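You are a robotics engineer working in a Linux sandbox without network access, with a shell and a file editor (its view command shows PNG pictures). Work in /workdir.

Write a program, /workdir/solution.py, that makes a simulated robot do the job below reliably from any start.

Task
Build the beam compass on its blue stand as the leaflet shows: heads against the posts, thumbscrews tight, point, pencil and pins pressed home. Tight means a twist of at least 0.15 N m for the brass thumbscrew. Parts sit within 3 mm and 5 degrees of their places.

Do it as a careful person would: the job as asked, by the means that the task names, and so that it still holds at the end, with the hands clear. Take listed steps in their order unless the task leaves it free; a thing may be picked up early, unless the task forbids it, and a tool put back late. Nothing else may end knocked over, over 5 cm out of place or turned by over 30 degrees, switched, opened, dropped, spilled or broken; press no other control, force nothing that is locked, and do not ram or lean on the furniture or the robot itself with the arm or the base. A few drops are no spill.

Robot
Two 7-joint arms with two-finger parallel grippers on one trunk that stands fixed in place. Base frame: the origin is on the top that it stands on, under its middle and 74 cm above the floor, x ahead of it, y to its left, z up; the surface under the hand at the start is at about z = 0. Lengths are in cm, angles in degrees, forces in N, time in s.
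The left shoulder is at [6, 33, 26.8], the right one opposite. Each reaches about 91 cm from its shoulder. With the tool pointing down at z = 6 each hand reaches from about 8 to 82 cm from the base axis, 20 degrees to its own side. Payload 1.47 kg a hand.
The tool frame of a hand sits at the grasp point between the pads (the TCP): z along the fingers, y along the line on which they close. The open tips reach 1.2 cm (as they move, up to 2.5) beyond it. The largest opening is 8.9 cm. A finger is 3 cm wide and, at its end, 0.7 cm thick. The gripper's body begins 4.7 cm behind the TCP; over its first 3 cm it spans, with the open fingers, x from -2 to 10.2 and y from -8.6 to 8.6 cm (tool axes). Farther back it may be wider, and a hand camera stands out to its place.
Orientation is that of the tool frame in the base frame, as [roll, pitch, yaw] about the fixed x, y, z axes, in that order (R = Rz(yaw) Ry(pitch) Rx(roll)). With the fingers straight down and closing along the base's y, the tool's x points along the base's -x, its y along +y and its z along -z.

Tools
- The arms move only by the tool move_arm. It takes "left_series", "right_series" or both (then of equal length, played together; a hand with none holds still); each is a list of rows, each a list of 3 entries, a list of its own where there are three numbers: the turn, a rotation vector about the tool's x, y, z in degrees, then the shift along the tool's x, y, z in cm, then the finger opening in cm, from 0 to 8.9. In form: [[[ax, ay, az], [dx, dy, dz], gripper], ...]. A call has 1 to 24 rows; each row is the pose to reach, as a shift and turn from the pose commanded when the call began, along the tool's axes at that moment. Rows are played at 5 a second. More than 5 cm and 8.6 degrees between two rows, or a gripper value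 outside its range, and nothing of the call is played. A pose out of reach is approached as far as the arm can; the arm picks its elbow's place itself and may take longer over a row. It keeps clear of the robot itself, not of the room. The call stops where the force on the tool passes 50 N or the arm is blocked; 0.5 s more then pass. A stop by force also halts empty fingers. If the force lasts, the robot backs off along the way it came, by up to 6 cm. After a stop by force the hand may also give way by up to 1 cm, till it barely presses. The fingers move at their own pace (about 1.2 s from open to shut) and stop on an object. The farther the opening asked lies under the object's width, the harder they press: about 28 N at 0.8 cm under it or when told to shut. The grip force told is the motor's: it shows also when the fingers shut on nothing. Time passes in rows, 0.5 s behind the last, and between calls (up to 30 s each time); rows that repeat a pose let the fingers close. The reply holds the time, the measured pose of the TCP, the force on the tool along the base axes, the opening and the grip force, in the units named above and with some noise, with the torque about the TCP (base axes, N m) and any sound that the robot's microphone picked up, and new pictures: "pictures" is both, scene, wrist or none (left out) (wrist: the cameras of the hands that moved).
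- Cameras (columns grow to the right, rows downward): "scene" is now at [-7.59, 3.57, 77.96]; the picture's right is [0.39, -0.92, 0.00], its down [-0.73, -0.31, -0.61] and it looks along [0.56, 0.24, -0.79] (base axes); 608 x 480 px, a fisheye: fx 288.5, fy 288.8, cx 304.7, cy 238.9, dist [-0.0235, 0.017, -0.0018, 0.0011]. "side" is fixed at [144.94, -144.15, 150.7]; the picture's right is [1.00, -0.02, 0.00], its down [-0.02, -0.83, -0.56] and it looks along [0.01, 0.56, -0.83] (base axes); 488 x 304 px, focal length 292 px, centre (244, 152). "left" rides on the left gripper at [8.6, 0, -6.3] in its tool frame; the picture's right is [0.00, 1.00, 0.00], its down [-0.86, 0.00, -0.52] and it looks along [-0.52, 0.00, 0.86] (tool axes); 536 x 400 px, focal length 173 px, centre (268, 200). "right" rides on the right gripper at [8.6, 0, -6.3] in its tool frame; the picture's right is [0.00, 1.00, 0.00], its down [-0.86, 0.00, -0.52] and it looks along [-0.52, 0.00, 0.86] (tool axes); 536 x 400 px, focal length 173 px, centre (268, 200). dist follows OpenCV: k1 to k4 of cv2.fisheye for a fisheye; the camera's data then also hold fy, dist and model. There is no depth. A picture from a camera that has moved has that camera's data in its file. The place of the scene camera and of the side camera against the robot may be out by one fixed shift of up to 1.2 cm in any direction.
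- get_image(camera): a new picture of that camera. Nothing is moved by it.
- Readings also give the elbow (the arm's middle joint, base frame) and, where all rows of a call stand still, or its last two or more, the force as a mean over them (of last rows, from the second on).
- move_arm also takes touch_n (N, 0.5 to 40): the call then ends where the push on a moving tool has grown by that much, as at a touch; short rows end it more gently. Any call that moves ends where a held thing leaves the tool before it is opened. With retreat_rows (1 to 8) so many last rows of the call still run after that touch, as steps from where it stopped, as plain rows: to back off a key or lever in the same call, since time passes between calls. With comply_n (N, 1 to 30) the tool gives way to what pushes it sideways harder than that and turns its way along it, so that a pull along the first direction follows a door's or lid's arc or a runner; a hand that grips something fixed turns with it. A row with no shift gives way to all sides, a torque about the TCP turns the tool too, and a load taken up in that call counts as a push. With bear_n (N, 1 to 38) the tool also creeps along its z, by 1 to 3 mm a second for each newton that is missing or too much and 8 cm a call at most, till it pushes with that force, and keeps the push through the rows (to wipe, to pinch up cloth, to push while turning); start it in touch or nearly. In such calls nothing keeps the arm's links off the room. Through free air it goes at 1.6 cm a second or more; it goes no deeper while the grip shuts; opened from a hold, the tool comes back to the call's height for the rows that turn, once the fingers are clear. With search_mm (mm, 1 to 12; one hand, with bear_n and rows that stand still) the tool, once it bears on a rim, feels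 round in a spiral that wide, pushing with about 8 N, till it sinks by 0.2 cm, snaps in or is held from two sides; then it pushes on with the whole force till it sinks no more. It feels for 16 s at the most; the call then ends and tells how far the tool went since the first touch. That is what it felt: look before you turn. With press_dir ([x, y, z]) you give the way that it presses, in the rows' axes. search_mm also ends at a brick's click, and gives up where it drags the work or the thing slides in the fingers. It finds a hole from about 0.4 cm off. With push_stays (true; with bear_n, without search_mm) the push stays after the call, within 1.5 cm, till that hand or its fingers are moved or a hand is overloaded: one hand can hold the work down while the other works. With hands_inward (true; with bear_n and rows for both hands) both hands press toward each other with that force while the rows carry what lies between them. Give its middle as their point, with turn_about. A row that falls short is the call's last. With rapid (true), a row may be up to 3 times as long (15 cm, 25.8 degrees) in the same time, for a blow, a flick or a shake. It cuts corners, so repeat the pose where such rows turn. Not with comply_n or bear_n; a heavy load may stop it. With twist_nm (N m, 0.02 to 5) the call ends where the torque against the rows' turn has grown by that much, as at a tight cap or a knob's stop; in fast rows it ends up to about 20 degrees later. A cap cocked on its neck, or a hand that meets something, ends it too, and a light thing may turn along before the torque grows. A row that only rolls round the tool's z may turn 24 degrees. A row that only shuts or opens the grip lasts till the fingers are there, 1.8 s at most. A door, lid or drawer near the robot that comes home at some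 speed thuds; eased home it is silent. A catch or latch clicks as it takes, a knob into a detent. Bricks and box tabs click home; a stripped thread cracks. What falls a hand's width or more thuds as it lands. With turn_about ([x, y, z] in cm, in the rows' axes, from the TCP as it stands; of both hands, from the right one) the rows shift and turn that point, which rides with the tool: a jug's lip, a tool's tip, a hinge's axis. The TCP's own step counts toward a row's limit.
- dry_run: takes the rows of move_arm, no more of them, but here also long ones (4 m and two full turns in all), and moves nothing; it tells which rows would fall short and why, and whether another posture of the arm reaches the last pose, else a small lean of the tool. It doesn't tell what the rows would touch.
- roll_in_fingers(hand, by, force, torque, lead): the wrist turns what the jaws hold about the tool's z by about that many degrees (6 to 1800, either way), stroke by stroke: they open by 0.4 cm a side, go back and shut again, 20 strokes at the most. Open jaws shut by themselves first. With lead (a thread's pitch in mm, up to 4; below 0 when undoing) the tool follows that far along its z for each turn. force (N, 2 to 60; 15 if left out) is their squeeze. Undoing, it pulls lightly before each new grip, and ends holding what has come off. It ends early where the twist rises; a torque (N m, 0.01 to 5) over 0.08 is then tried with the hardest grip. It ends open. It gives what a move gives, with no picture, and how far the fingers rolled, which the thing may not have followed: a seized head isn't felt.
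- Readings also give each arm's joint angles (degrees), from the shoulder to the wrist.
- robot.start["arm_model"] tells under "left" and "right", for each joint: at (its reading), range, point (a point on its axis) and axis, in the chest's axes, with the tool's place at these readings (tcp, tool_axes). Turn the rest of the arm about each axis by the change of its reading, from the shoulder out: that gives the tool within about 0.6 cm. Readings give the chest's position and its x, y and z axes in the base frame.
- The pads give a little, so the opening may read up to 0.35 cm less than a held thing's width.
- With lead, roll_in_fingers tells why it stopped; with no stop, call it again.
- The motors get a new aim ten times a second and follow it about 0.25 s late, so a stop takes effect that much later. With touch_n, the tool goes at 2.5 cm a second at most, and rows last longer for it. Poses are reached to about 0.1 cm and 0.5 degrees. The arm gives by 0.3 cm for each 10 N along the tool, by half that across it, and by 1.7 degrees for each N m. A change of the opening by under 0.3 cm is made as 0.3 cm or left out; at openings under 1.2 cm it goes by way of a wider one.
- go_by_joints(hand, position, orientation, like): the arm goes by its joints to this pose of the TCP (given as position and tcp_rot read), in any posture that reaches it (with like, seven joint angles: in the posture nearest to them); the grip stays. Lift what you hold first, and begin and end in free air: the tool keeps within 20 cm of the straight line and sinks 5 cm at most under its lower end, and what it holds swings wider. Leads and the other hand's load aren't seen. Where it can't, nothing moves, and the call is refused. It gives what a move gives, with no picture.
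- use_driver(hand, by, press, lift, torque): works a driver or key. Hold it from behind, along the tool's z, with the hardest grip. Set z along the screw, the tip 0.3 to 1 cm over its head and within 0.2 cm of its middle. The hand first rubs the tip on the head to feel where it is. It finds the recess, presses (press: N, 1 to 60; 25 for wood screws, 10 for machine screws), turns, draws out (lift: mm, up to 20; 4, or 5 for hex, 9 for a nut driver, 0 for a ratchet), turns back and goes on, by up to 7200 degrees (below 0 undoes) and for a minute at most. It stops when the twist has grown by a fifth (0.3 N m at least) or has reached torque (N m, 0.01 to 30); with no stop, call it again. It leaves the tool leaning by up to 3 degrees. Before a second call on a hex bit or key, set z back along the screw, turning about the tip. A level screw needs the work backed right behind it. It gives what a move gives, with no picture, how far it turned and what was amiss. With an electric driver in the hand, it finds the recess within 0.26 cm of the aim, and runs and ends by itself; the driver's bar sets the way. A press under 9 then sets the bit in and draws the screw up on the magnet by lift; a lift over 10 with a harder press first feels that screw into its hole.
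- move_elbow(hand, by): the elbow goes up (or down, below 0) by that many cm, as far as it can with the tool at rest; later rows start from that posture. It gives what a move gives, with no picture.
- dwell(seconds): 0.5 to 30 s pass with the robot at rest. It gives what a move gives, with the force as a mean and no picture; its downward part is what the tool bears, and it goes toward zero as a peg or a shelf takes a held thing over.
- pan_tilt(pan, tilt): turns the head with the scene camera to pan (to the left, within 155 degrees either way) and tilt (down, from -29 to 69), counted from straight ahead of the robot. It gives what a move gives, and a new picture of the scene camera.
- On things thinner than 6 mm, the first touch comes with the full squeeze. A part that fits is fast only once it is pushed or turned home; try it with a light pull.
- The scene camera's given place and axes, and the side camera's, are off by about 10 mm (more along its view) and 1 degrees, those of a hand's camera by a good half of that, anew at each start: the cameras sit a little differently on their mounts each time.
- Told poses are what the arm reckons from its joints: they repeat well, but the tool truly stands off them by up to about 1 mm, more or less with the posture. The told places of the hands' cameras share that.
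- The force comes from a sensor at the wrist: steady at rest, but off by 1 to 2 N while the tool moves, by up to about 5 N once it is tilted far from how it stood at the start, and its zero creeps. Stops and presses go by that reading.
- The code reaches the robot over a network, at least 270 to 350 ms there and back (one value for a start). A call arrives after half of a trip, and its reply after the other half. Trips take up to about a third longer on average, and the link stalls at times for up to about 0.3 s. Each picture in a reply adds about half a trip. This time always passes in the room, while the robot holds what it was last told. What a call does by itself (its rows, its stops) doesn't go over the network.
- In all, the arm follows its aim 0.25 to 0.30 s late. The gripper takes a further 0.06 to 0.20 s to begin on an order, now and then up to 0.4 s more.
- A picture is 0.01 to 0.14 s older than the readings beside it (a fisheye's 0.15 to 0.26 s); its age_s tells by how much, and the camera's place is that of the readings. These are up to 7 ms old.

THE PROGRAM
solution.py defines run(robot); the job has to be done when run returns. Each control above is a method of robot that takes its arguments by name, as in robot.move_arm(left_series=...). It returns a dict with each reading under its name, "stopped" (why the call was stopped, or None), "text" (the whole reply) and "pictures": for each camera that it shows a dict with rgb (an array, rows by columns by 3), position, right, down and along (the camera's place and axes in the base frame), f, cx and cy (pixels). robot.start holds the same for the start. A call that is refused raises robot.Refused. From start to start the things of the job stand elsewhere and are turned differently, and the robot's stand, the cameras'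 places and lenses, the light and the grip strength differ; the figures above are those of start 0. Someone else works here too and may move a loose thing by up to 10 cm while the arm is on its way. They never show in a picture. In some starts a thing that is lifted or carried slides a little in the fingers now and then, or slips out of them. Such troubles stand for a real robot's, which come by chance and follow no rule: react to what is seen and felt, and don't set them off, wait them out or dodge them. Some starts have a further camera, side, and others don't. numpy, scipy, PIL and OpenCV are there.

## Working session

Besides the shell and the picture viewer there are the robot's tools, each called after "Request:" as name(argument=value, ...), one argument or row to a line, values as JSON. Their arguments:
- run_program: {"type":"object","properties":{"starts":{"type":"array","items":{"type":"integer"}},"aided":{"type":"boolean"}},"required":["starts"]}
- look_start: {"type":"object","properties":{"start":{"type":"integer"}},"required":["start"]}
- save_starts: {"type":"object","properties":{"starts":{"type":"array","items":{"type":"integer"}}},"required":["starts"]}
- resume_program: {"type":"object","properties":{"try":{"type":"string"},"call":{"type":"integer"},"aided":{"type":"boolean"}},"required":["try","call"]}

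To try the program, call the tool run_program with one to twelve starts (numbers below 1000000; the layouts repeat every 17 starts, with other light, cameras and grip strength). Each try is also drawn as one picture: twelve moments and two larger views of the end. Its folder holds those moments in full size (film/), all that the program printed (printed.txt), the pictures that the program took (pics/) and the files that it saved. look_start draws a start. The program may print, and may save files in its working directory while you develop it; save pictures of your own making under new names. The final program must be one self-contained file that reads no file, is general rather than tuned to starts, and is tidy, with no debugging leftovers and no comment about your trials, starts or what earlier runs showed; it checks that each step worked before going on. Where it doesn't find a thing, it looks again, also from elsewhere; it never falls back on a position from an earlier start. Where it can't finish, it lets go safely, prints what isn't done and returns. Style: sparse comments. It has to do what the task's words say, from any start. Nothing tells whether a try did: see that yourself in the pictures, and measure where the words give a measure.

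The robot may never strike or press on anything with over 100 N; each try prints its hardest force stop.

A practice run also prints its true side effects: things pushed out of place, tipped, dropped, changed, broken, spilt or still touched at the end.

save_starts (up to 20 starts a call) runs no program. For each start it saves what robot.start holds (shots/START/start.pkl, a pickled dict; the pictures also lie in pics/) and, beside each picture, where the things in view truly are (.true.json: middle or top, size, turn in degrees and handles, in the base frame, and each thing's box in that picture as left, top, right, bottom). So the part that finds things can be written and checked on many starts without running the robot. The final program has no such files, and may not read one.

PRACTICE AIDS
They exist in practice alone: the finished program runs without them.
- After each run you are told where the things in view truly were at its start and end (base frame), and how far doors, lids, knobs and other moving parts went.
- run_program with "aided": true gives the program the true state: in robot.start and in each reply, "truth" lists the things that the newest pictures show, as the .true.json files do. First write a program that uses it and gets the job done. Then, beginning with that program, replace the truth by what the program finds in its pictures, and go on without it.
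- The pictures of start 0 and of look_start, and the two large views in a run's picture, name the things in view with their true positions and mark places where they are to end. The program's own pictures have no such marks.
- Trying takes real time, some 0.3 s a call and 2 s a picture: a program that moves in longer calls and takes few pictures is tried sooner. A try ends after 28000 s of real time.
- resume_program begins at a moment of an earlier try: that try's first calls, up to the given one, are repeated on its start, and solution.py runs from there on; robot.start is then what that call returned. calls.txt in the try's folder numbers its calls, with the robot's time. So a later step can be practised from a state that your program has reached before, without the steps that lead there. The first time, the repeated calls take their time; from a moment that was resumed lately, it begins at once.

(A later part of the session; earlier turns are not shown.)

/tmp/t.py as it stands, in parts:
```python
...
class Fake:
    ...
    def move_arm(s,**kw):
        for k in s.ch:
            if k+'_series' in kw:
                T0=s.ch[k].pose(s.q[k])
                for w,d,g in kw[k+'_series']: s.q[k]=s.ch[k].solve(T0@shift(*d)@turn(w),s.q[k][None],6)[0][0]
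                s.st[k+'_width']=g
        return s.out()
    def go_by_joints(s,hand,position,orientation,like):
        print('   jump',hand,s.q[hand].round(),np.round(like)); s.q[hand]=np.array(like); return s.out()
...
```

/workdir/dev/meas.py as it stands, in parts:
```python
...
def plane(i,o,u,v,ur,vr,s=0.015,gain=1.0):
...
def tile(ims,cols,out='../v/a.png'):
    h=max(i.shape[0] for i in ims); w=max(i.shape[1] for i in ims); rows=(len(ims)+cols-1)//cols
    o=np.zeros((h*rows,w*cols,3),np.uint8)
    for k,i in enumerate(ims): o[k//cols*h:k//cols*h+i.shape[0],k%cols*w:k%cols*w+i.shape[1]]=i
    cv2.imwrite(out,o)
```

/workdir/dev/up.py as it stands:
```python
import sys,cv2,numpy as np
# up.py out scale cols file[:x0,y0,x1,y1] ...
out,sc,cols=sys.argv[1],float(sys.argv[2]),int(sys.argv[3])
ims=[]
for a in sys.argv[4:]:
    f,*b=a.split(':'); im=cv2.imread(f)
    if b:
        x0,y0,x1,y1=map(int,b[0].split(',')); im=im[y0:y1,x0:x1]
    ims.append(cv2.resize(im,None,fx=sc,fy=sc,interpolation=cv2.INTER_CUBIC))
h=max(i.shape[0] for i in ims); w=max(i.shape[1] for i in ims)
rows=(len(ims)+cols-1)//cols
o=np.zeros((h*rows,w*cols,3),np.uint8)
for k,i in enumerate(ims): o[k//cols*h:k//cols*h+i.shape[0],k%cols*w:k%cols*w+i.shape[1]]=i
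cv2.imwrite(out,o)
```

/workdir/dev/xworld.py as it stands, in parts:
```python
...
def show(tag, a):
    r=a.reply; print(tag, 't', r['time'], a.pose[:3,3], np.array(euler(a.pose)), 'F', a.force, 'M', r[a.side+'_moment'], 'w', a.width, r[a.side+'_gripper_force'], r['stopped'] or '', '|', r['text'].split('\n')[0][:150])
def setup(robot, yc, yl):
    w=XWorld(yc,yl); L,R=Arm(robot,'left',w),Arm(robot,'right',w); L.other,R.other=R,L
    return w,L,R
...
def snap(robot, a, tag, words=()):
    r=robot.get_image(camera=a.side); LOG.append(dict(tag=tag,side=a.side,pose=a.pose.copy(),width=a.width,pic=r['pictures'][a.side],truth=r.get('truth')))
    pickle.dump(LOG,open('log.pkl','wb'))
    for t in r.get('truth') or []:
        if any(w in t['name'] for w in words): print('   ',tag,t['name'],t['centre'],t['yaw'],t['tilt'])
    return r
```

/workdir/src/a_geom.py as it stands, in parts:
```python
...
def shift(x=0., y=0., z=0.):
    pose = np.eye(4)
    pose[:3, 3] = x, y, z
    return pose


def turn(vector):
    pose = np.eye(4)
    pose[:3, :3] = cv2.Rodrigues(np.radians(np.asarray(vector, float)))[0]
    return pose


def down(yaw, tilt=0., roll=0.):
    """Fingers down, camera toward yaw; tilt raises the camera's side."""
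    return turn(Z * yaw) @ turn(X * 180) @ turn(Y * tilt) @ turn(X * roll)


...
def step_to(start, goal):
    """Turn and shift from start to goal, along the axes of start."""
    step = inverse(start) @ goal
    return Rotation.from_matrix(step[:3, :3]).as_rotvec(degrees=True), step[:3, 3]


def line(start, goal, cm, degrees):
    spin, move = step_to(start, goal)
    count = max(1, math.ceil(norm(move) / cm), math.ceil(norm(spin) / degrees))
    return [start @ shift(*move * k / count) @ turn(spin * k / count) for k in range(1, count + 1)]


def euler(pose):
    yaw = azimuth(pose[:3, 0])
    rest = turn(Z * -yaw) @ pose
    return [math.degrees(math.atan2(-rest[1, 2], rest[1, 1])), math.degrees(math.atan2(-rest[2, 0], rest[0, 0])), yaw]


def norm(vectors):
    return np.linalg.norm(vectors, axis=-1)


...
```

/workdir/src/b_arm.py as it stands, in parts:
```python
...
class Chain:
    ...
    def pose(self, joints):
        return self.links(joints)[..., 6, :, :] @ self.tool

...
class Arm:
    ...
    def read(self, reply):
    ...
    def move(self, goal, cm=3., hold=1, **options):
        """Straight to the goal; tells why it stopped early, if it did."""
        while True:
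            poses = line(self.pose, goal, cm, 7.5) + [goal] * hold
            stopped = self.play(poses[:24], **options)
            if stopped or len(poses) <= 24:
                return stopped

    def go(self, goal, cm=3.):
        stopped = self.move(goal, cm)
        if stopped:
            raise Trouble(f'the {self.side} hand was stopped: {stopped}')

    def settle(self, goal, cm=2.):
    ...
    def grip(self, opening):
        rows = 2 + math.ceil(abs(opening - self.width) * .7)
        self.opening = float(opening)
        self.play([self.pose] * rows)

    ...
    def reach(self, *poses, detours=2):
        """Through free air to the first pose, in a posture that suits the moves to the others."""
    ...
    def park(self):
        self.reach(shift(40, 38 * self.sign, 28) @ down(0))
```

```bash
cd /workdir; cut -c1-170 runs/008_start2/printed.txt | head -60; cat > dev/dump.py <<'E'
import sys,pickle,cv2,os,glob
d=glob.glob(f'runs/{int(sys.argv[1]):03d}_*')[0]; log=pickle.load(open(d+'/log.pkl','rb')); os.makedirs('d',exist_ok=True)
for f in glob.glob('d/*'): os.remove(f)
for i,e in enumerate(log): cv2.imwrite(f'd/{i}.png',e['pic']['rgb'][...,::-1]); print(i,e['side'],e['tag'],end='; ')
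E
python3 dev/dump.py 8; python3 dev/up.py v/a.png 1.2 3 d/{1,2,3,4,7,8}.png
```

```text
park t 7.9 [ 40.01 -38.02  27.94] [-179.9    0.3    0. ] F [ 0.1 -0.1  0.3] M [0.02, 0.01, 0.0] w 8.88 0.2  | time: 7.9
over t 11.4 [54.    5.   14.58] [180.   -0.   89.9] F [0.5 0.  0. ] M [-0.01, 0.08, -0.01] w 8.88 0.0  | time: 11.4
[ 74.7  42.8 -50.6  85.4  34.4  68.2 -71.2]
    overbeam compass beam [54.0, 5.0, 2.7] 90.0 0
at t 16.6 [53.97  4.93  4.62] [179.7   0.3  90.4] F [ 0.1 -0.1  0. ] M [0.01, 0.01, 0.01] w 3.96 0.0  | time: 16.6
grip t 19.2 [53.96  4.93  4.6 ] [179.8   0.3  90.4] F [-0.2  0.1  0. ] M [0.04, -0.02, 0.02] w 1.2 28.3  | time: 19.2
    gripbeam compass beam [54.0, 5.0, 2.7] 90.0 0
lift t 21.6 [54.06  4.97 14.6 ] [-179.9    0.    89.9] F [ 0.1  0.  -0.3] M [0.0, 0.01, 0.01] w 1.2 27.9  | time: 21.6
overput t 24.2 [39.    5.   12.24] [-179.9    0.    89.9] F [ 0.  -0.3 -0.7] M [0.03, -0.01, 0.01] w 1.2 28.1  | time: 24.2
    overput compass beam [39.0, 5.1, 10.4] 90.0 0
lower t 26.8 [39.02  5.04 11.45] [-179.9    0.    89.9] F [ 0.1 -0.2 -0.1] M [0.03, 0.01, 0.01] w 1.2 28.2  | time: 26.8
lower t 28.3 [38.95  4.94 11.24] [-179.9    0.    89.9] F [ 0.  -0.3 -0.4] M [0.04, 0.01, 0.01] w 1.2 27.2  | time: 28.3
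lower t 29.7 [39.02  5.07 11.05] [179.6  -0.2  90.4] F [-0.3  0.1 -0.3] M [-0.03, -0.03, 0.01] w 1.2 27.8  | time: 29.7
lower t 31.2 [38.98  4.93 10.77] [-179.9    0.    89.9] F [ 0.1 -0.1 -0.3] M [0.01, 0.0, 0.0] w 1.2 28.1  | time: 31.2
lower t 32.5 [39.01  5.07 10.68] [-179.8    0.    90. ] F [-1.   0.  -0.3] M [0.01, 0.01, 0.05] w 1.2 28.0  | time: 32.5
lower t 34.0 [39.    5.   10.45] [-179.8    0.    90. ] F [-1.6  0.   0.2] M [0.05, 0.04, 0.05] w 1.2 28.1  | time: 34.0
lower t 35.6 [38.98  4.98 10.17] [179.6   0.2  90. ] F [-1.  -0.3 -0.8] M [0.03, 0.03, 0.02] w 1.2 27.7  | time: 35.6
lower t 36.9 [39.    5.01 10.09] [-179.8   -0.    90.1] F [-0.1 -0.1 -0.1] M [0.02, -0.02, 0.01] w 1.2 28.0  | time: 36.9
lower t 38.5 [39.02  5.    9.81] [179.8  -0.2  90. ] F [ 0.  -0.2 -0.2] M [0.02, 0.01, 0.0] w 1.2 28.1  | time: 38.5
lower t 39.8 [39.04  5.03  9.64] [-179.7   -0.    90. ] F [-0.3 -0.1 -0.7] M [0.02, -0.02, 0.01] w 1.2 27.6  | time: 39.8
lower t 41.3 [38.99  4.93  9.46] [179.6   0.3  90. ] F [-0.1 -0.6  2. ] M [0.04, 0.02, 0.05] w 1.2 27.9  | time: 41.3
lower t 42.7 [39.01  4.94  9.45] [180.    0.3  90. ] F [-2.6 -3.7  7.9] M [-0.24, -0.03, 0.07] w 1.2 28.2  | time: 42.7
    put compass beam [39.0, 5.0, 7.6] 90.0 0
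    putup compass beam [39.0, 5.0, 7.6] 90.0 0
overhead t 50.3 [ 31.63 -19.23  14.07] [179.9  -0.5 110. ] F [ 0.1 -0.2 -0.2] M [0.02, 0.03, 0.0] w 7.44 0.0  | time: 50.3
    overhead dark sliding head [31.6, -18.9, 2.7] 110.0 0
    overhead red sliding head [31.0, 30.6, 2.7] 92.0 0
grip t 58.7 [ 31.75 -19.29   4.21] [180.   -0.4 109.9] F [-0.7 -1.7  4.9] M [0.08, -0.01, 0.01] w 5.28 27.0  | time: 58.7
    lifthead dark sliding head [31.5, -18.9, 12.6] 110.0 1
    lifthead red sliding head [31.0, 30.6, 2.7] 92.0 0
start t 67.2 [ 40.19 -14.43   9.02] [180.    0.2  90. ] F [ 0.  -0.3 -0.4] M [0.04, 0.0, 0.0] w 5.28 27.5  | time: 67.2
    start compass beam [39.0, 5.0, 7.6] 90.0 0
    start dark sliding head [40.2, -14.0, 7.5] 90.0 1
    start red sliding head [31.0, 30.6, 2.7] 92.0 0
slide t 69.4 [ 40.28 -13.8    8.9 ] [180.    0.2  90. ] F [ 0.1 -0.5 -0.2] M [0.05, 0.01, 0.0] w 5.28 27.6  | time: 69.4
slide t 70.9 [ 40.25 -13.48   9.02] [-179.8   -0.3   90. ] F [-0.5 -0.3 -0.2] M [0.04, -0.07, 0.0] w 5.28 27.9  | time: 70.9
slide t 72.5 [ 40.26 -13.06   8.83] [-179.9    0.3   89.9] F [-0.3 -4.4  0. ] M [0.0, -0.02, 0.05] w 5.28 27.7  | time: 72.5
slide t 74.3 [ 40.27 -12.37   8.94] [179.9  -0.2  90.4] F [-0.3 -3.9 -0.3] M [0.04, -0.05, 0.02] w 5.28 27.4  | time: 74.3
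slide t 75.8 [ 40.2  -11.91   8.97] [-180.    -0.    89.9] F [ 0.  -4.5  0. ] M [0.05, 0.01, 0.04] w 5.28 27.0  | time: 75.8
slide t 77.5 [ 40.24 -11.37   8.92] [-180.    -0.    89.9] F [-0.3 -4.  -0.3] M [0.03, 0.0, 0.06] w 5.28 26.5  | time: 77.5
slide t 78.9 [ 40.26 -10.94   8.98] [-180.    -0.1   89.9] F [-0.3 -3.7 -0.1] M [0.0, -0.05, 0.04] w 5.28 27.8  | time: 78.9
slide t 80.7 [ 40.23 -10.18   9.  ] [179.9  -0.1  90. ] F [ 0.   0.  -0.5] M [-0.01, 0.0, 0.0] w 5.28 27.6  | time: 80.7
slide t 82.1 [ 40.26 -10.     8.99] [179.9  -0.2  89.9] F [-0.3 -0.6 -0.4] M [0.06, -0.05, 0.0] w 5.28 27.1  | time: 82.1
slide t 83.8 [40.26 -9.33  8.97] [179.7   0.3  90.4] F [-0.1 -0.3 -0.2] M [0.03, -0.02, -0.01] w 5.28 27.6  | time: 83.8
slide t 85.4 [40.25 -8.94  8.9 ] [-179.6   -0.    89.9] F [-0.4 -0.5 -0.7] M [0.06, -0.06, 0.01] w 5.28 27.4  | time: 85.4
slide t 87.0 [40.26 -8.34  8.96] [179.9  -0.2  89.8] F [-0.2 -0.2 -0.7] M [0.03, -0.02, 0.0] w 5.28 27.4  | time: 87.0
slide t 88.5 [40.22 -7.98  8.94] [179.7   0.2  90.3] F [-0.1 -0.4 -0.3] M [0.05, -0.03, 0.0] w 5.28 27.4  | time: 88.5
slide t 90.2 [40.28 -7.29  8.98] [-179.6    0.    89.8] F [-0.2 -0.2 -0.4] M [0.02, -0.02, -0.01] w 5.28 27.0  | time: 90.2
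slide t 91.7 [40.25 -7.08  8.98] [179.8  -0.   90. ] F [ 0.2 -3.   0.5] M [0.03, -0.1, -0.07] w 5.28 27.4  | time: 91.7
slide t 93.3 [40.31 -6.53  9.04] [179.9   0.1  90. ] F [-1.5 -6.9  4.8] M [-0.05, -0.03, 0.03] w 5.28 27.6  | time: 93.3
slide t 94.8 [40.32 -6.2   9.06] [179.9   0.1  90.1] F [ 0.4 -7.5  6.5] M [-0.05, 0.04, 0.08] w 5.28 27.7  | time: 94.8
slide t 96.2 [40.3  -5.98  9.04] [-179.9   -0.3   90. ] F [ 0.3 -7.6  8. ] M [0.02, 0.04, 0.03] w 5.28 27.5  | time: 96.2
slide t 97.4 [40.3  -5.93  9.05] [-179.7    0.6   89.8] F [  0.5 -11.1  11.2] M [-0.09, 0.03, 0.14] w 5.28 27.3  | time: 97.4
    slid compass beam [39.0, 12.2, 7.8] 90.0 3
    slid dark sliding head [40.3, -5.5, 7.6] 90.0 1
    slid red sliding head [31.0, 30.7, 2.7] 92.0 0
    headup compass beam [39.0, 12.2, 7.8] 90.0 3
    headup dark sliding head [38.9, -10.4, 2.4] 177.0 90
    headup red sliding head [31.0, 30.7, 2.7] 92.0 0
overhead t 109.7 [30.97 31.   14.1 ] [-180.     0.1  -87.9] F [0.1 0.1 0.2] M [0.0, 0.01, -0.01] w 7.47 0.2  | time: 109.7
0 right overbeam; 1 right gripbeam; 2 right overput; 3 right put; 4 right putup; 5 right overhead; 6 right lifthead; 7 right start; 8 right slid; 9 right headup; 10 left overhead; 11 left lifthead; 12 left start; 13 left slid; 14 left headup; 
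```

View /workdir/v/a.png

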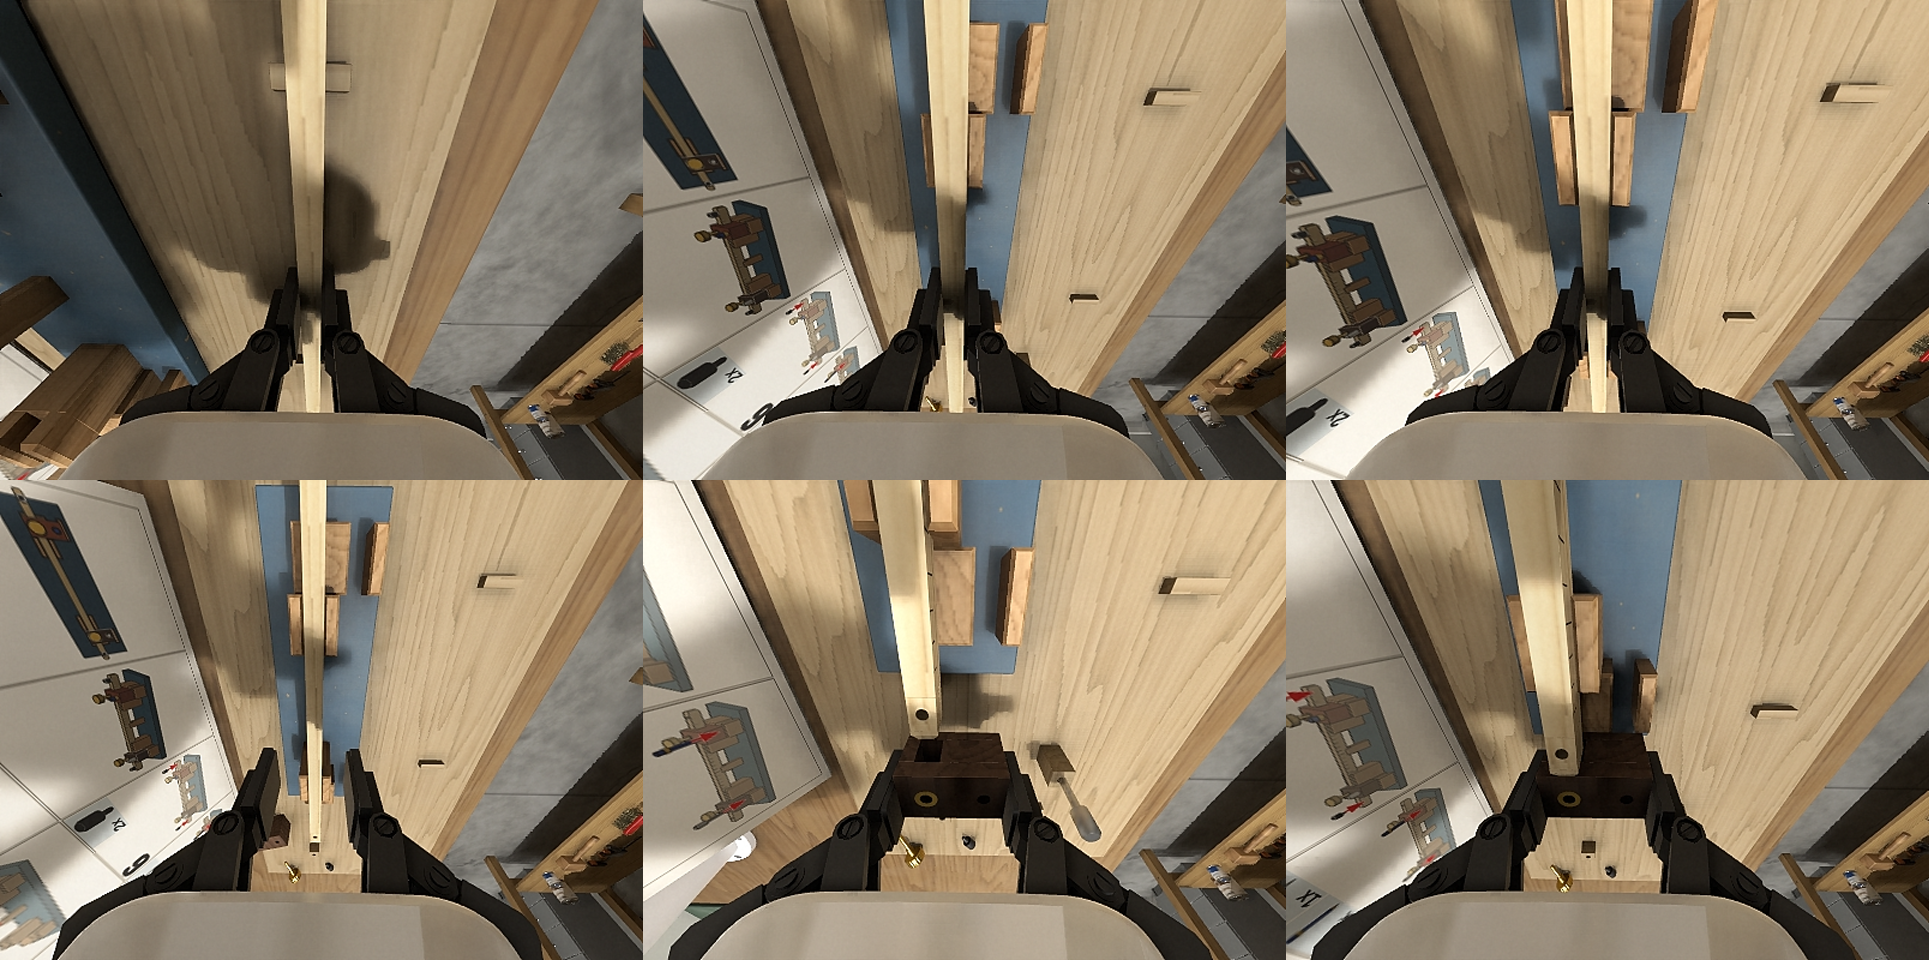

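View /workdir/runs/008_start2/film.png

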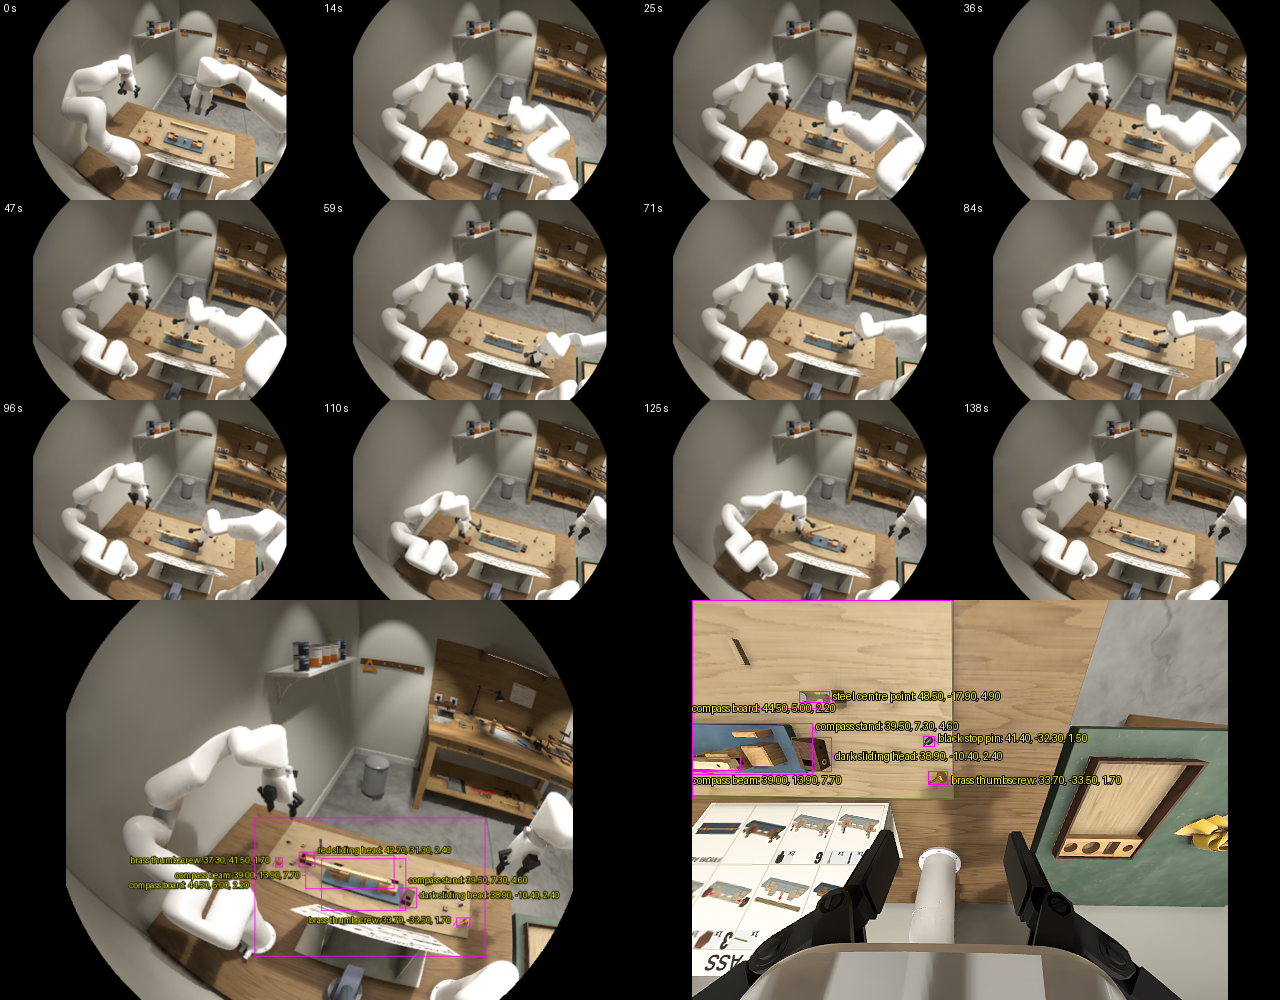

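```bash
cd /workdir/dev; python3 - <<'E'
import meas,pickle,numpy as np
from meas import *
ims=[]
# stand seen from the side (views with camera toward robot): plane x=37.55 (post face), and end-on
for i in (16,1): ims.append(plane(i,[37.55,5,0],[0,1,0],[0,0,-1],(-14,3),(-10,-1),s=0.018,gain=1.2))
ims.append(plane(1,[38.55,5,0],[0,1,0],[0,0,-1],(-14,3),(-10,-1),s=0.018,gain=1.2))
ims.append(plane(16,[38.55,5,0],[0,1,0],[0,0,-1],(-8,9),(-10,-1),s=0.018,gain=1.2))
tile(ims,2)
E
```

```text
(no output)
```

View /workdir/v/a.png

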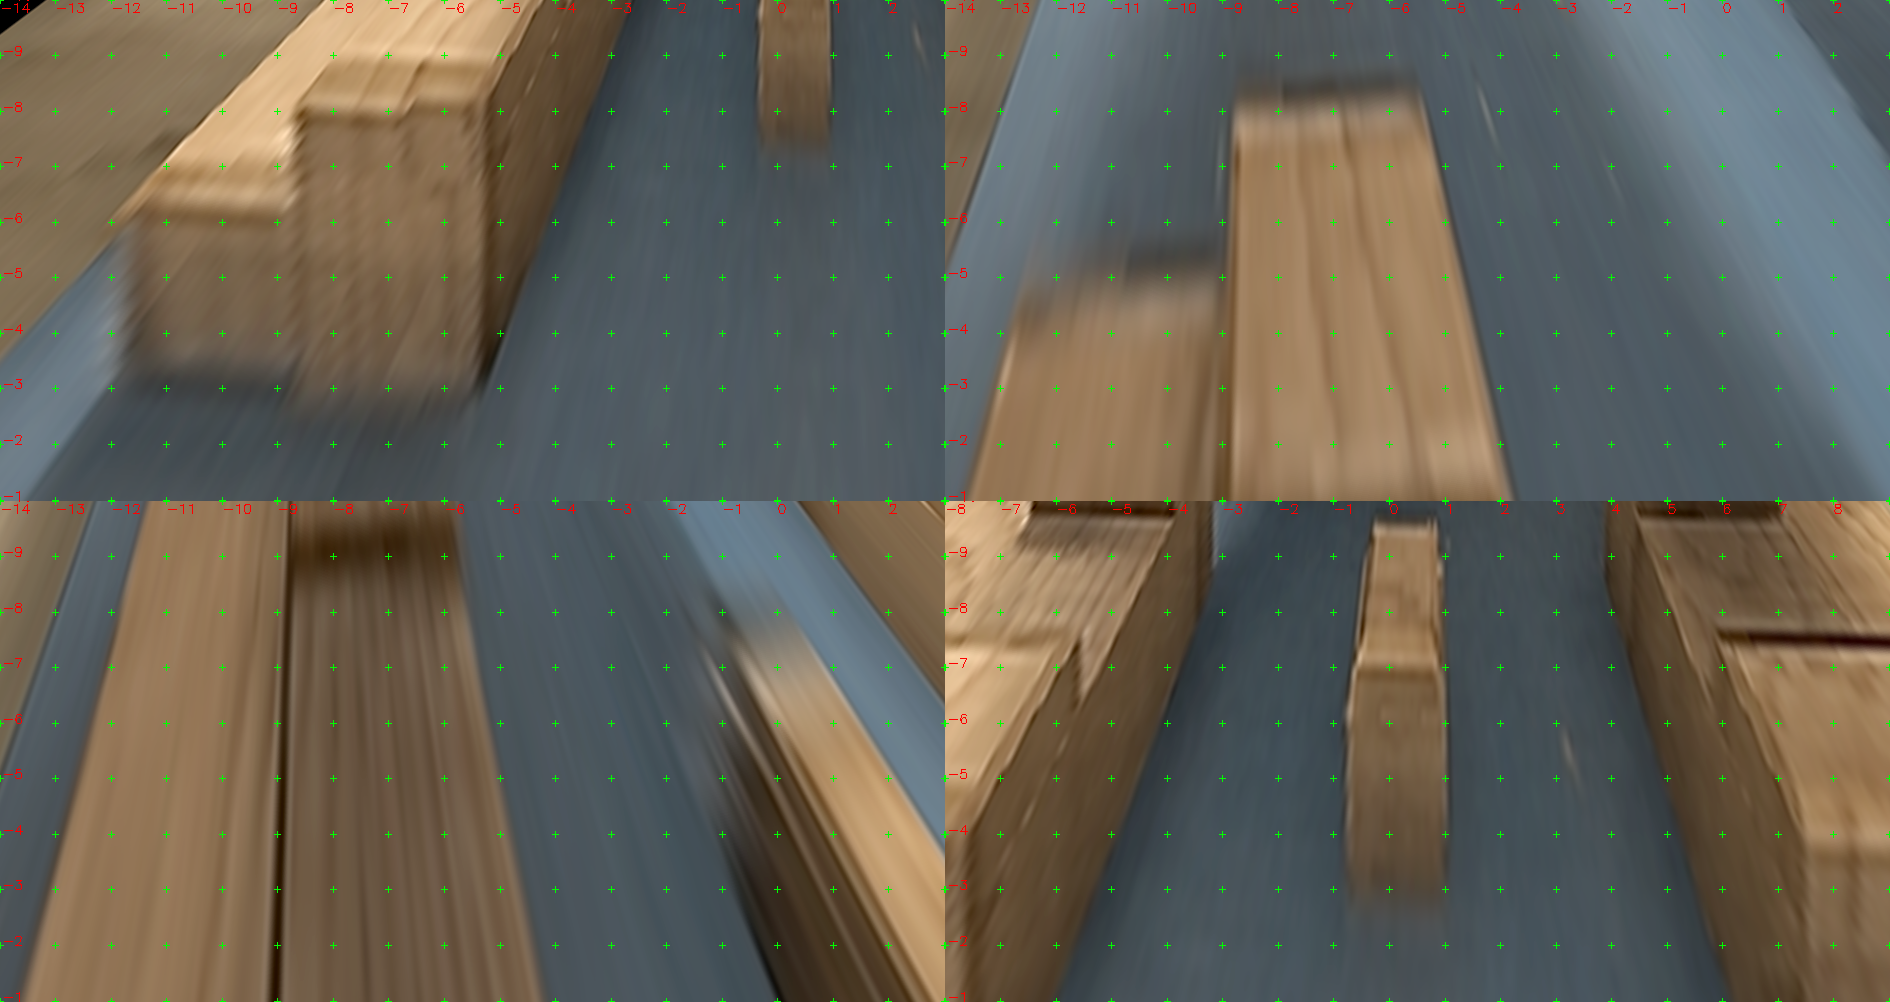

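```bash
cd /workdir; cat > dev/x2.py <<'E'
def run(robot):
    w,L,R=setup(robot,5,-1.1); S=w.S
    L.park(); R.park()
    aim=shift(42,-10,16)@down(90); R.opening=8.9; R.reach(shift(42,-10,22)@down(-60)); R.reach(aim)
    def raw(goal,hold,tag,n=1,**kw):
        nonlocal aim
        rows=[[a.tolist(),b.tolist(),R.opening] for a,b in (step_to(aim,p) for p in line(aim,goal,norm(step_to(aim,goal)[1])/n+1e-6,7.5)+[goal]*hold)]
        r=R.read(robot.move_arm(right_series=rows,**kw)); aim=goal
        e=step_to(aim,R.pose); print(tag,'err',R.pose[:3,3]-aim[:3,3],e[0],R.joints,R.force,r['stopped'] or '')
    R.read(robot.go_by_joints(hand='right',position=aim[:3,3].tolist(),orientation=euler(aim),like=R.joints.tolist())); print('jump',R.pose[:3,3]-aim[:3,3],step_to(aim,R.pose)[0])
    for k in range(3): raw(aim,1,'zero')
    for d in (1,1,-1,-1,.1,.1,.1,-.1,-.1,-.1): raw(shift(y=d)@aim,2,f'y{d}')
    for d in (.03,.03,.03,.03,-.03,-.03,-.03,-.03): raw(shift(x=d)@aim,2,f'x{d}')
    for d in (-1,-1,1,1,-.1,-.1,-.1): raw(shift(z=d)@aim,2,f'z{d}')
    raw(aim,8,'zero')
    for y in (-10,-5.5,0,7): 
        R.reach(S@shift(6.5,y,12.5)@down(0,-32)); snap(robot,R,'side')
    R.reach(S@shift(1,-17,10.5)@down(-90,-30)); snap(robot,R,'end')
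    R.reach(S@shift(1,-21,9)@down(90,60)); snap(robot,R,'end')
    g=shift(54,5,1.8+.3+2.53)@down(90); put=S@shift(0,0,6.4+.3+2.53)@down(90)
    R.reach(shift(z=10)@g, g, shift(z=10)@g, shift(z=5)@put, put); R.grip(4)
    R.settle(g); R.grip(0); show('grip',R); R.go(shift(z=10)@g); R.settle(shift(z=2.6)@put)
    L.reach(S@shift(8,3.5,14)@down(10,-32)); snap(robot,L,'beamside'); 
    for dy in (2,.6,.3,.15,0,-.15,-.3):
        R.settle(shift(0,dy,1.2)@put); R.move(shift(0,dy,-.6)@put,cm=.08,hold=0,touch_n=2); show(f'touch {dy}',R); r=snap(robot,L,'seat',['beam','stand'])
        R.move(shift(z=1.2)@R.pose)
    R.settle(shift(0,0,1.2)@put); R.move(shift(0,0,-.6)@put,cm=.08,hold=0,touch_n=2); show('touch',R)
    R.move(R.pose,hold=10,bear_n=8,comply_n=1); show('bear',R); snap(robot,L,'seat',['beam','stand'])
    R.grip(4); R.go(shift(z=6)@put); R.park(); snap(robot,L,'seated',['beam','stand'])
    L.reach(S@shift(6.5,0,12.5)@down(0,-32)); snap(robot,L,'side')
    L.park()
    R.opening=8.9
    for y in (-12,0): R.reach(S@shift(6.5,y,12.5)@down(0,-32)); snap(robot,R,'side',['beam','stand'])
    H=shift(31.6,-18.9,.9)@turn(Z*20)
    R.reach(H@shift(-1,-5,7)@down(-90,-25)); snap(robot,R,'head')
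    R.park()
E
cat src/a_geom.py src/b_arm.py dev/xworld.py dev/x2.py > solution.py
```

```text
(no output)
```

Request:
run_program(
  starts=[2],
  aided=true,
)

```text
start 2: the program ran to its end; ended at 203 s after 121 calls; force stops 0; side effects: none; picture: runs/009_start2/film.png
truly, at the start (base frame, cm): compass beam middle [54.0, 5.0, 2.7], turned 90.0 degrees; dark sliding head middle [31.6, -18.9, 2.7], turned 110.0 degrees; red sliding head middle [31.0, 30.6, 2.7], turned 92.0 degrees; brass thumbscrew middle [33.7, -33.5, 1.7], turned 166.0 degrees; steel centre point middle [48.5, -18.0, 4.9], turned 90.0 degrees; black stop pin middle [41.4, -32.3, 1.5], turned -144.0 degrees; brass thumbscrew middle [37.3, 41.5, 1.7], turned 75.0 degrees; blue pencil stub middle [48.6, 28.0, 4.9], turned 90.0 degrees; black stop pin middle [47.6, 42.3, 1.5], turned -176.0 degrees; compass stand middle [39.5, 5.0, 4.6], turned 90.0 degrees; compass leaflet middle [17.0, -1.1, 13.3], turned 91.0 degrees; compass board middle [44.5, 5.0, 2.2], turned 90.0 degrees
truly, at the end (base frame, cm): compass beam middle [39.0, 5.0, 7.6], turned 90.0 degrees; dark sliding head middle [31.6, -18.9, 2.7], turned 110.0 degrees; red sliding head middle [31.0, 30.6, 2.7], turned 92.0 degrees; brass thumbscrew middle [33.7, -33.5, 1.7], turned 166.0 degrees; steel centre point middle [48.5, -18.0, 4.9], turned 90.0 degrees; black stop pin middle [41.4, -32.3, 1.5], turned -144.0 degrees; brass thumbscrew middle [37.3, 41.5, 1.7], turned 75.0 degrees; compass stand middle [39.5, 5.0, 4.6], turned 90.0 degrees; compass board middle [44.5, 5.0, 2.2], turned 90.0 degrees
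sked; the commanded pose now lies on the row's line, as far along as the tool got | time: 127.9
    seat compass beam [39.1, 5.2, 7.9] 90.0 1
    seat compass stand [39.5, 5.0, 4.6] 90.0 0
touch 0.15 t 136.6 [38.99  5.16  9.81] [-179.9   -0.2   90. ] F [ 0.2 -0.3 -0.3] M [0.04, 0.0, -0.01] w 1.2 27.3 stopped in row 11 (right hand): the force on the tool changed by as much as was asked; the commanded pose now lies on the row's line, as far along as the tool got | time: 136.6
    seat compass beam [39.0, 5.1, 7.8] 90.0 1
    seat compass stand [39.5, 5.0, 4.6] 90.0 0
touch 0 t 145.7 [39.04  5.02  9.74] [-179.8    0.2   90. ] F [-0.6  0.   0. ] M [0.04, -0.03, 0.04] w 1.2 28.0 stopped in row 13 (right hand): the force on the tool changed by as much as was asked; the commanded pose now lies on the row's line, as far along as the tool got | time: 145.7
    seat compass beam [39.1, 5.0, 7.6] 90.0 0
    seat compass stand [39.5, 5.0, 4.6] 90.0 0
touch -0.15 t 154.5 [39.03  4.92  9.86] [-179.8   -0.    90.1] F [-0.1  0.8  0.3] M [0.13, 0.02, 0.01] w 1.2 27.1 stopped in row 11 (right hand): the force on the tool changed by as much as was asked; the commanded pose now lies on the row's line, as far along as the tool got | time: 154.5
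    seat compass beam [39.0, 4.9, 7.8] 90.0 0
    seat compass stand [39.5, 5.0, 4.6] 90.0 0
touch -0.3 t 162.2 [39.06  4.66 10.09] [-179.8    0.    90. ] F [-0.1 -0.2  0.5] M [0.07, -0.01, 0.01] w 1.2 27.8 stopped in row 6 (right hand): the force on the tool changed by as much as was asked; the commanded pose now lies on the row's line, as far along as the tool got | time: 162.2
    seat compass beam [39.1, 4.6, 8.0] 90.0 0
    seat compass stand [39.5, 5.0, 4.6] 90.0 0
touch t 171.2 [39.02  4.97  9.74] [179.8  -0.   90. ] F [0.1 0.2 0.5] M [-0.02, 0.01, 0.01] w 1.2 28.0 stopped in row 11 (right hand): the force on the tool changed by as much as was asked; the commanded pose now lies on the row's line, as far along as the tool got | time: 171.2
bear t 174.3 [39.03  5.03  9.69] [-179.9    0.3   90. ] F [ 0.8 -0.5  6.9] M [-0.03, -0.05, 0.03] w 1.2 27.9  | time: 174.3
    seat compass beam [39.1, 5.0, 7.6] 90.0 0
    seat compass stand [39.5, 5.0, 4.6] 90.0 0
    seated compass beam [39.0, 5.0, 7.6] 90.0 0
    seated compass stand [39.5, 5.0, 4.6] 90.0 0
    side compass beam [39.0, 5.0, 7.6] 90.0 0
    side compass stand [39.5, 5.0, 4.6] 90.0 0
    side compass beam [39.0, 5.0, 7.6] 90.0 0
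    side compass stand [39.5, 5.0, 4.6] 90.0 0
```

```bash
cd /workdir; cut -c1-130 runs/009_start2/printed.txt | head -42; python3 dev/dump.py 9; python3 dev/up.py v/a.png 1.2 3 d/{0,2,4,5,6,15,17,19,20}.png
```

```text
jump [-0.05  0.   -0.02] [-0.  -0.   0.1]
zero err [-0.05  0.01 -0.02] [-0.  -0.   0.1] [124.6 -44.6 -81.2 128.8 -48.1  68.7 -21.1] [-0.3 -0.1  0.1] 
zero err [-0.05  0.01 -0.02] [-0.  -0.   0.1] [124.6 -44.6 -81.2 128.8 -48.1  68.7 -21.1] [ 0.  -0.1  0.2] 
zero err [-0.05  0.   -0.02] [-0.  -0.   0.1] [124.6 -44.6 -81.2 128.8 -48.1  68.7 -21.1] [-0.1  0.   0. ] 
y1 err [ 0.03  0.03 -0.03] [-0.  -0.   0.1] [127.  -43.9 -82.5 127.6 -47.7  68.4 -20.5] [-0.1 -0.1  0.2] 
y1 err [-0.04 -0.01  0.03] [-0.  -0.   0.1] [129.2 -43.3 -83.4 126.6 -47.2  68.2 -19.9] [ 0.  -0.2 -0.1] 
y-1 err [-0.02 -0.02  0.01] [-0.  -0.   0.1] [126.8 -43.6 -82.4 127.7 -47.4  68.3 -20.7] [-0.2 -0.1 -0.1] 
y-1 err [0.02 0.01 0.02] [-0.  -0.   0.1] [124.5 -44.  -81.3 128.7 -47.6  68.4 -21.5] [-0.1 -0.1  0.2] 
y0.1 err [ 0.   -0.01  0.02] [-0.  -0.   0.1] [124.7 -43.9 -81.3 128.6 -47.5  68.4 -21.4] [ 0.  -0.2  0.1] 
y0.1 err [0.03 0.02 0.03] [-0.  -0.   0.1] [125.  -43.8 -81.6 128.4 -47.5  68.4 -21.4] [-0.1  0.1  0.2] 
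y0.1 err [-0.02  0.02  0.02] [-0.  -0.   0.1] [125.2 -43.8 -81.6 128.4 -47.4  68.3 -21.3] [ 0.   0.2 -0.2] 
y-0.1 err [0.03 0.06 0.03] [-0.  -0.   0.1] [125.  -43.8 -81.6 128.4 -47.5  68.3 -21.4] [-0.1 -0.3  0.2] 
y-0.1 err [-0.03  0.01  0.03] [-0.  -0.   0.1] [124.7 -43.9 -81.4 128.7 -47.5  68.3 -21.4] [ 0.  -0.2 -0.1] 
y-0.1 err [0.01 0.01 0.  ] [-0.  -0.   0.1] [124.5 -43.9 -81.3 128.7 -47.5  68.3 -21.5] [-0.2 -0.1  0.1] 
x0.03 err [-0.01  0.01  0.01] [-0.  -0.   0.1] [124.5 -43.9 -81.3 128.7 -47.5  68.3 -21.5] [ 0.1 -0.1  0.1] 
x0.03 err [-0.04  0.01  0.01] [-0.  -0.   0.1] [124.5 -43.9 -81.3 128.7 -47.5  68.3 -21.5] [ 0.  -0.3  0.1] 
x0.03 err [-0.07  0.01  0.01] [-0.  -0.   0.1] [124.5 -43.9 -81.3 128.7 -47.5  68.4 -21.5] [-0.2 -0.4 -0.1] 
x0.03 err [ 0.04 -0.03  0.  ] [-0.  -0.   0.1] [124.6 -43.9 -81.5 128.5 -47.5  68.4 -21.7] [ 0.  -0.4  0.1] 
x-0.03 err [ 0.07 -0.03  0.  ] [-0.  -0.   0.1] [124.6 -43.9 -81.5 128.5 -47.5  68.4 -21.7] [-0.1 -0.1  0. ] 
x-0.03 err [-0.05  0.02  0.01] [-0.  -0.   0.1] [124.5 -43.9 -81.3 128.7 -47.5  68.3 -21.5] [0. 0. 0.] 
x-0.03 err [-0.02  0.02  0.01] [-0.  -0.   0.1] [124.5 -43.9 -81.3 128.7 -47.5  68.3 -21.5] [ 0.3 -0.1  0. ] 
x-0.03 err [0.02 0.02 0.01] [-0.  -0.   0.1] [124.5 -43.9 -81.3 128.7 -47.5  68.3 -21.5] [ 0.3 -0.1  0.2] 
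z-1 err [-0.04 -0.02  0.04] [-0.  -0.   0.1] [125.  -43.8 -82.8 129.5 -48.3  66.9 -21.2] [-0.1  0.  -0.2] 
z-1 err [-0.02  0.    0.02] [-0.  -0.   0.1] [125.9 -43.7 -84.6 130.1 -49.2  65.4 -20.9] [ 0.4 -0.1 -0.1] 
z1 err [ 0.01 -0.01  0.03] [-0.  -0.   0.1] [125.  -43.5 -82.9 129.4 -48.1  66.7 -21.4] [-0.3 -0.2 -0.3] 
z1 err [-0.03 -0.01 -0.01] [-0.  -0.   0.1] [124.5 -44.2 -81.3 128.8 -47.7  68.5 -21.4] [-0.1 -0.2 -0.2] 
z-0.1 err [-0.03  0.   -0.04] [-0.  -0.   0.1] [124.5 -44.2 -81.4 128.9 -47.8  68.3 -21.3] [-0.2 -0.2 -0.1] 
z-0.1 err [-0.03  0.   -0.02] [-0.  -0.   0.1] [124.6 -44.1 -81.6 128.9 -47.9  68.2 -21.3] [-0.1 -0.1 -0.1] 
z-0.1 err [-0.03  0.   -0.03] [-0.  -0.   0.1] [124.7 -44.1 -81.8 129.  -48.   68.  -21.3] [ 0.1 -0.4  0.2] 
zero err [-0.03  0.   -0.02] [-0.  -0.   0.1] [124.7 -44.1 -81.8 129.  -48.   68.  -21.3] [-0.2 -0.2  0.2] 
grip t 94.3 [54.06  5.04  4.64] [-179.8    0.2   90.3] F [-0.2 -0.2 -0.2] M [0.03, -0.04, -0.01] w 1.2 28.1  | time: 94.3
touch 2 t 111.4 [39.02  6.95  9.97] [179.8   0.1  90. ] F [-0.4  0.1  0.5] M [0.0, -0.02, -0.01] w 1.2 27.8 stopped in row 9 (righ
    seat compass beam [39.1, 6.9, 8.0] 90.0 0
    seat compass stand [39.5, 5.0, 4.6] 90.0 0
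touch 0.6 t 119.5 [39.02  5.59  9.96] [180.   -0.4  90. ] F [-0.3 -0.2  0.1] M [0.03, -0.03, 0.0] w 1.2 27.8 stopped in row 8 (rig
    seat compass beam [39.0, 5.5, 8.0] 90.0 1
    seat compass stand [39.5, 5.0, 4.6] 90.0 0
touch 0.3 t 127.9 [39.04  5.23  9.86] [-179.9   -0.2   90. ] F [ 0.2 -0.7 -0.2] M [0.03, 0.02, 0.0] w 1.2 28.0 stopped in row 9 (r
    seat compass beam [39.1, 5.2, 7.9] 90.0 1
    seat compass stand [39.5, 5.0, 4.6] 90.0 0
touch 0.15 t 136.6 [38.99  5.16  9.81] [-179.9   -0.2   90. ] F [ 0.2 -0.3 -0.3] M [0.04, 0.0, -0.01] w 1.2 27.3 stopped in row 11
    seat compass beam [39.0, 5.1, 7.8] 90.0 1
0 right side; 1 right side; 2 right side; 3 right side; 4 right end; 5 right end; 6 left beamside; 7 left seat; 8 left seat; 9 left seat; 10 left seat; 11 left seat; 12 left seat; 13 left seat; 14 left seat; 15 left seated; 16 left side; 17 right side; 18 right side; 19 right head; [ WARN:0@0.044] global loadsave.cpp:275 findDecoder imread_('d/20.png'): can't open/read file: check file path/integrity
Traceback (most recent call last):
  File "/workdir/dev/up.py", line 9, in <module>
    ims.append(cv2.resize(im,None,fx=sc,fy=sc,interpolation=cv2.INTER_CUBIC))
               ~~~~~~~~~~^^^^^^^^^^^^^^^^^^^^^^^^^^^^^^^^^^^^^^^^^^^^^^^^^^^
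cv2.error: OpenCV(4.12.0) /io/opencv/modules/imgproc/src/resize.cpp:4208: error: (-215:Assertion failed) !ssize.empty() in function 'resize'
```

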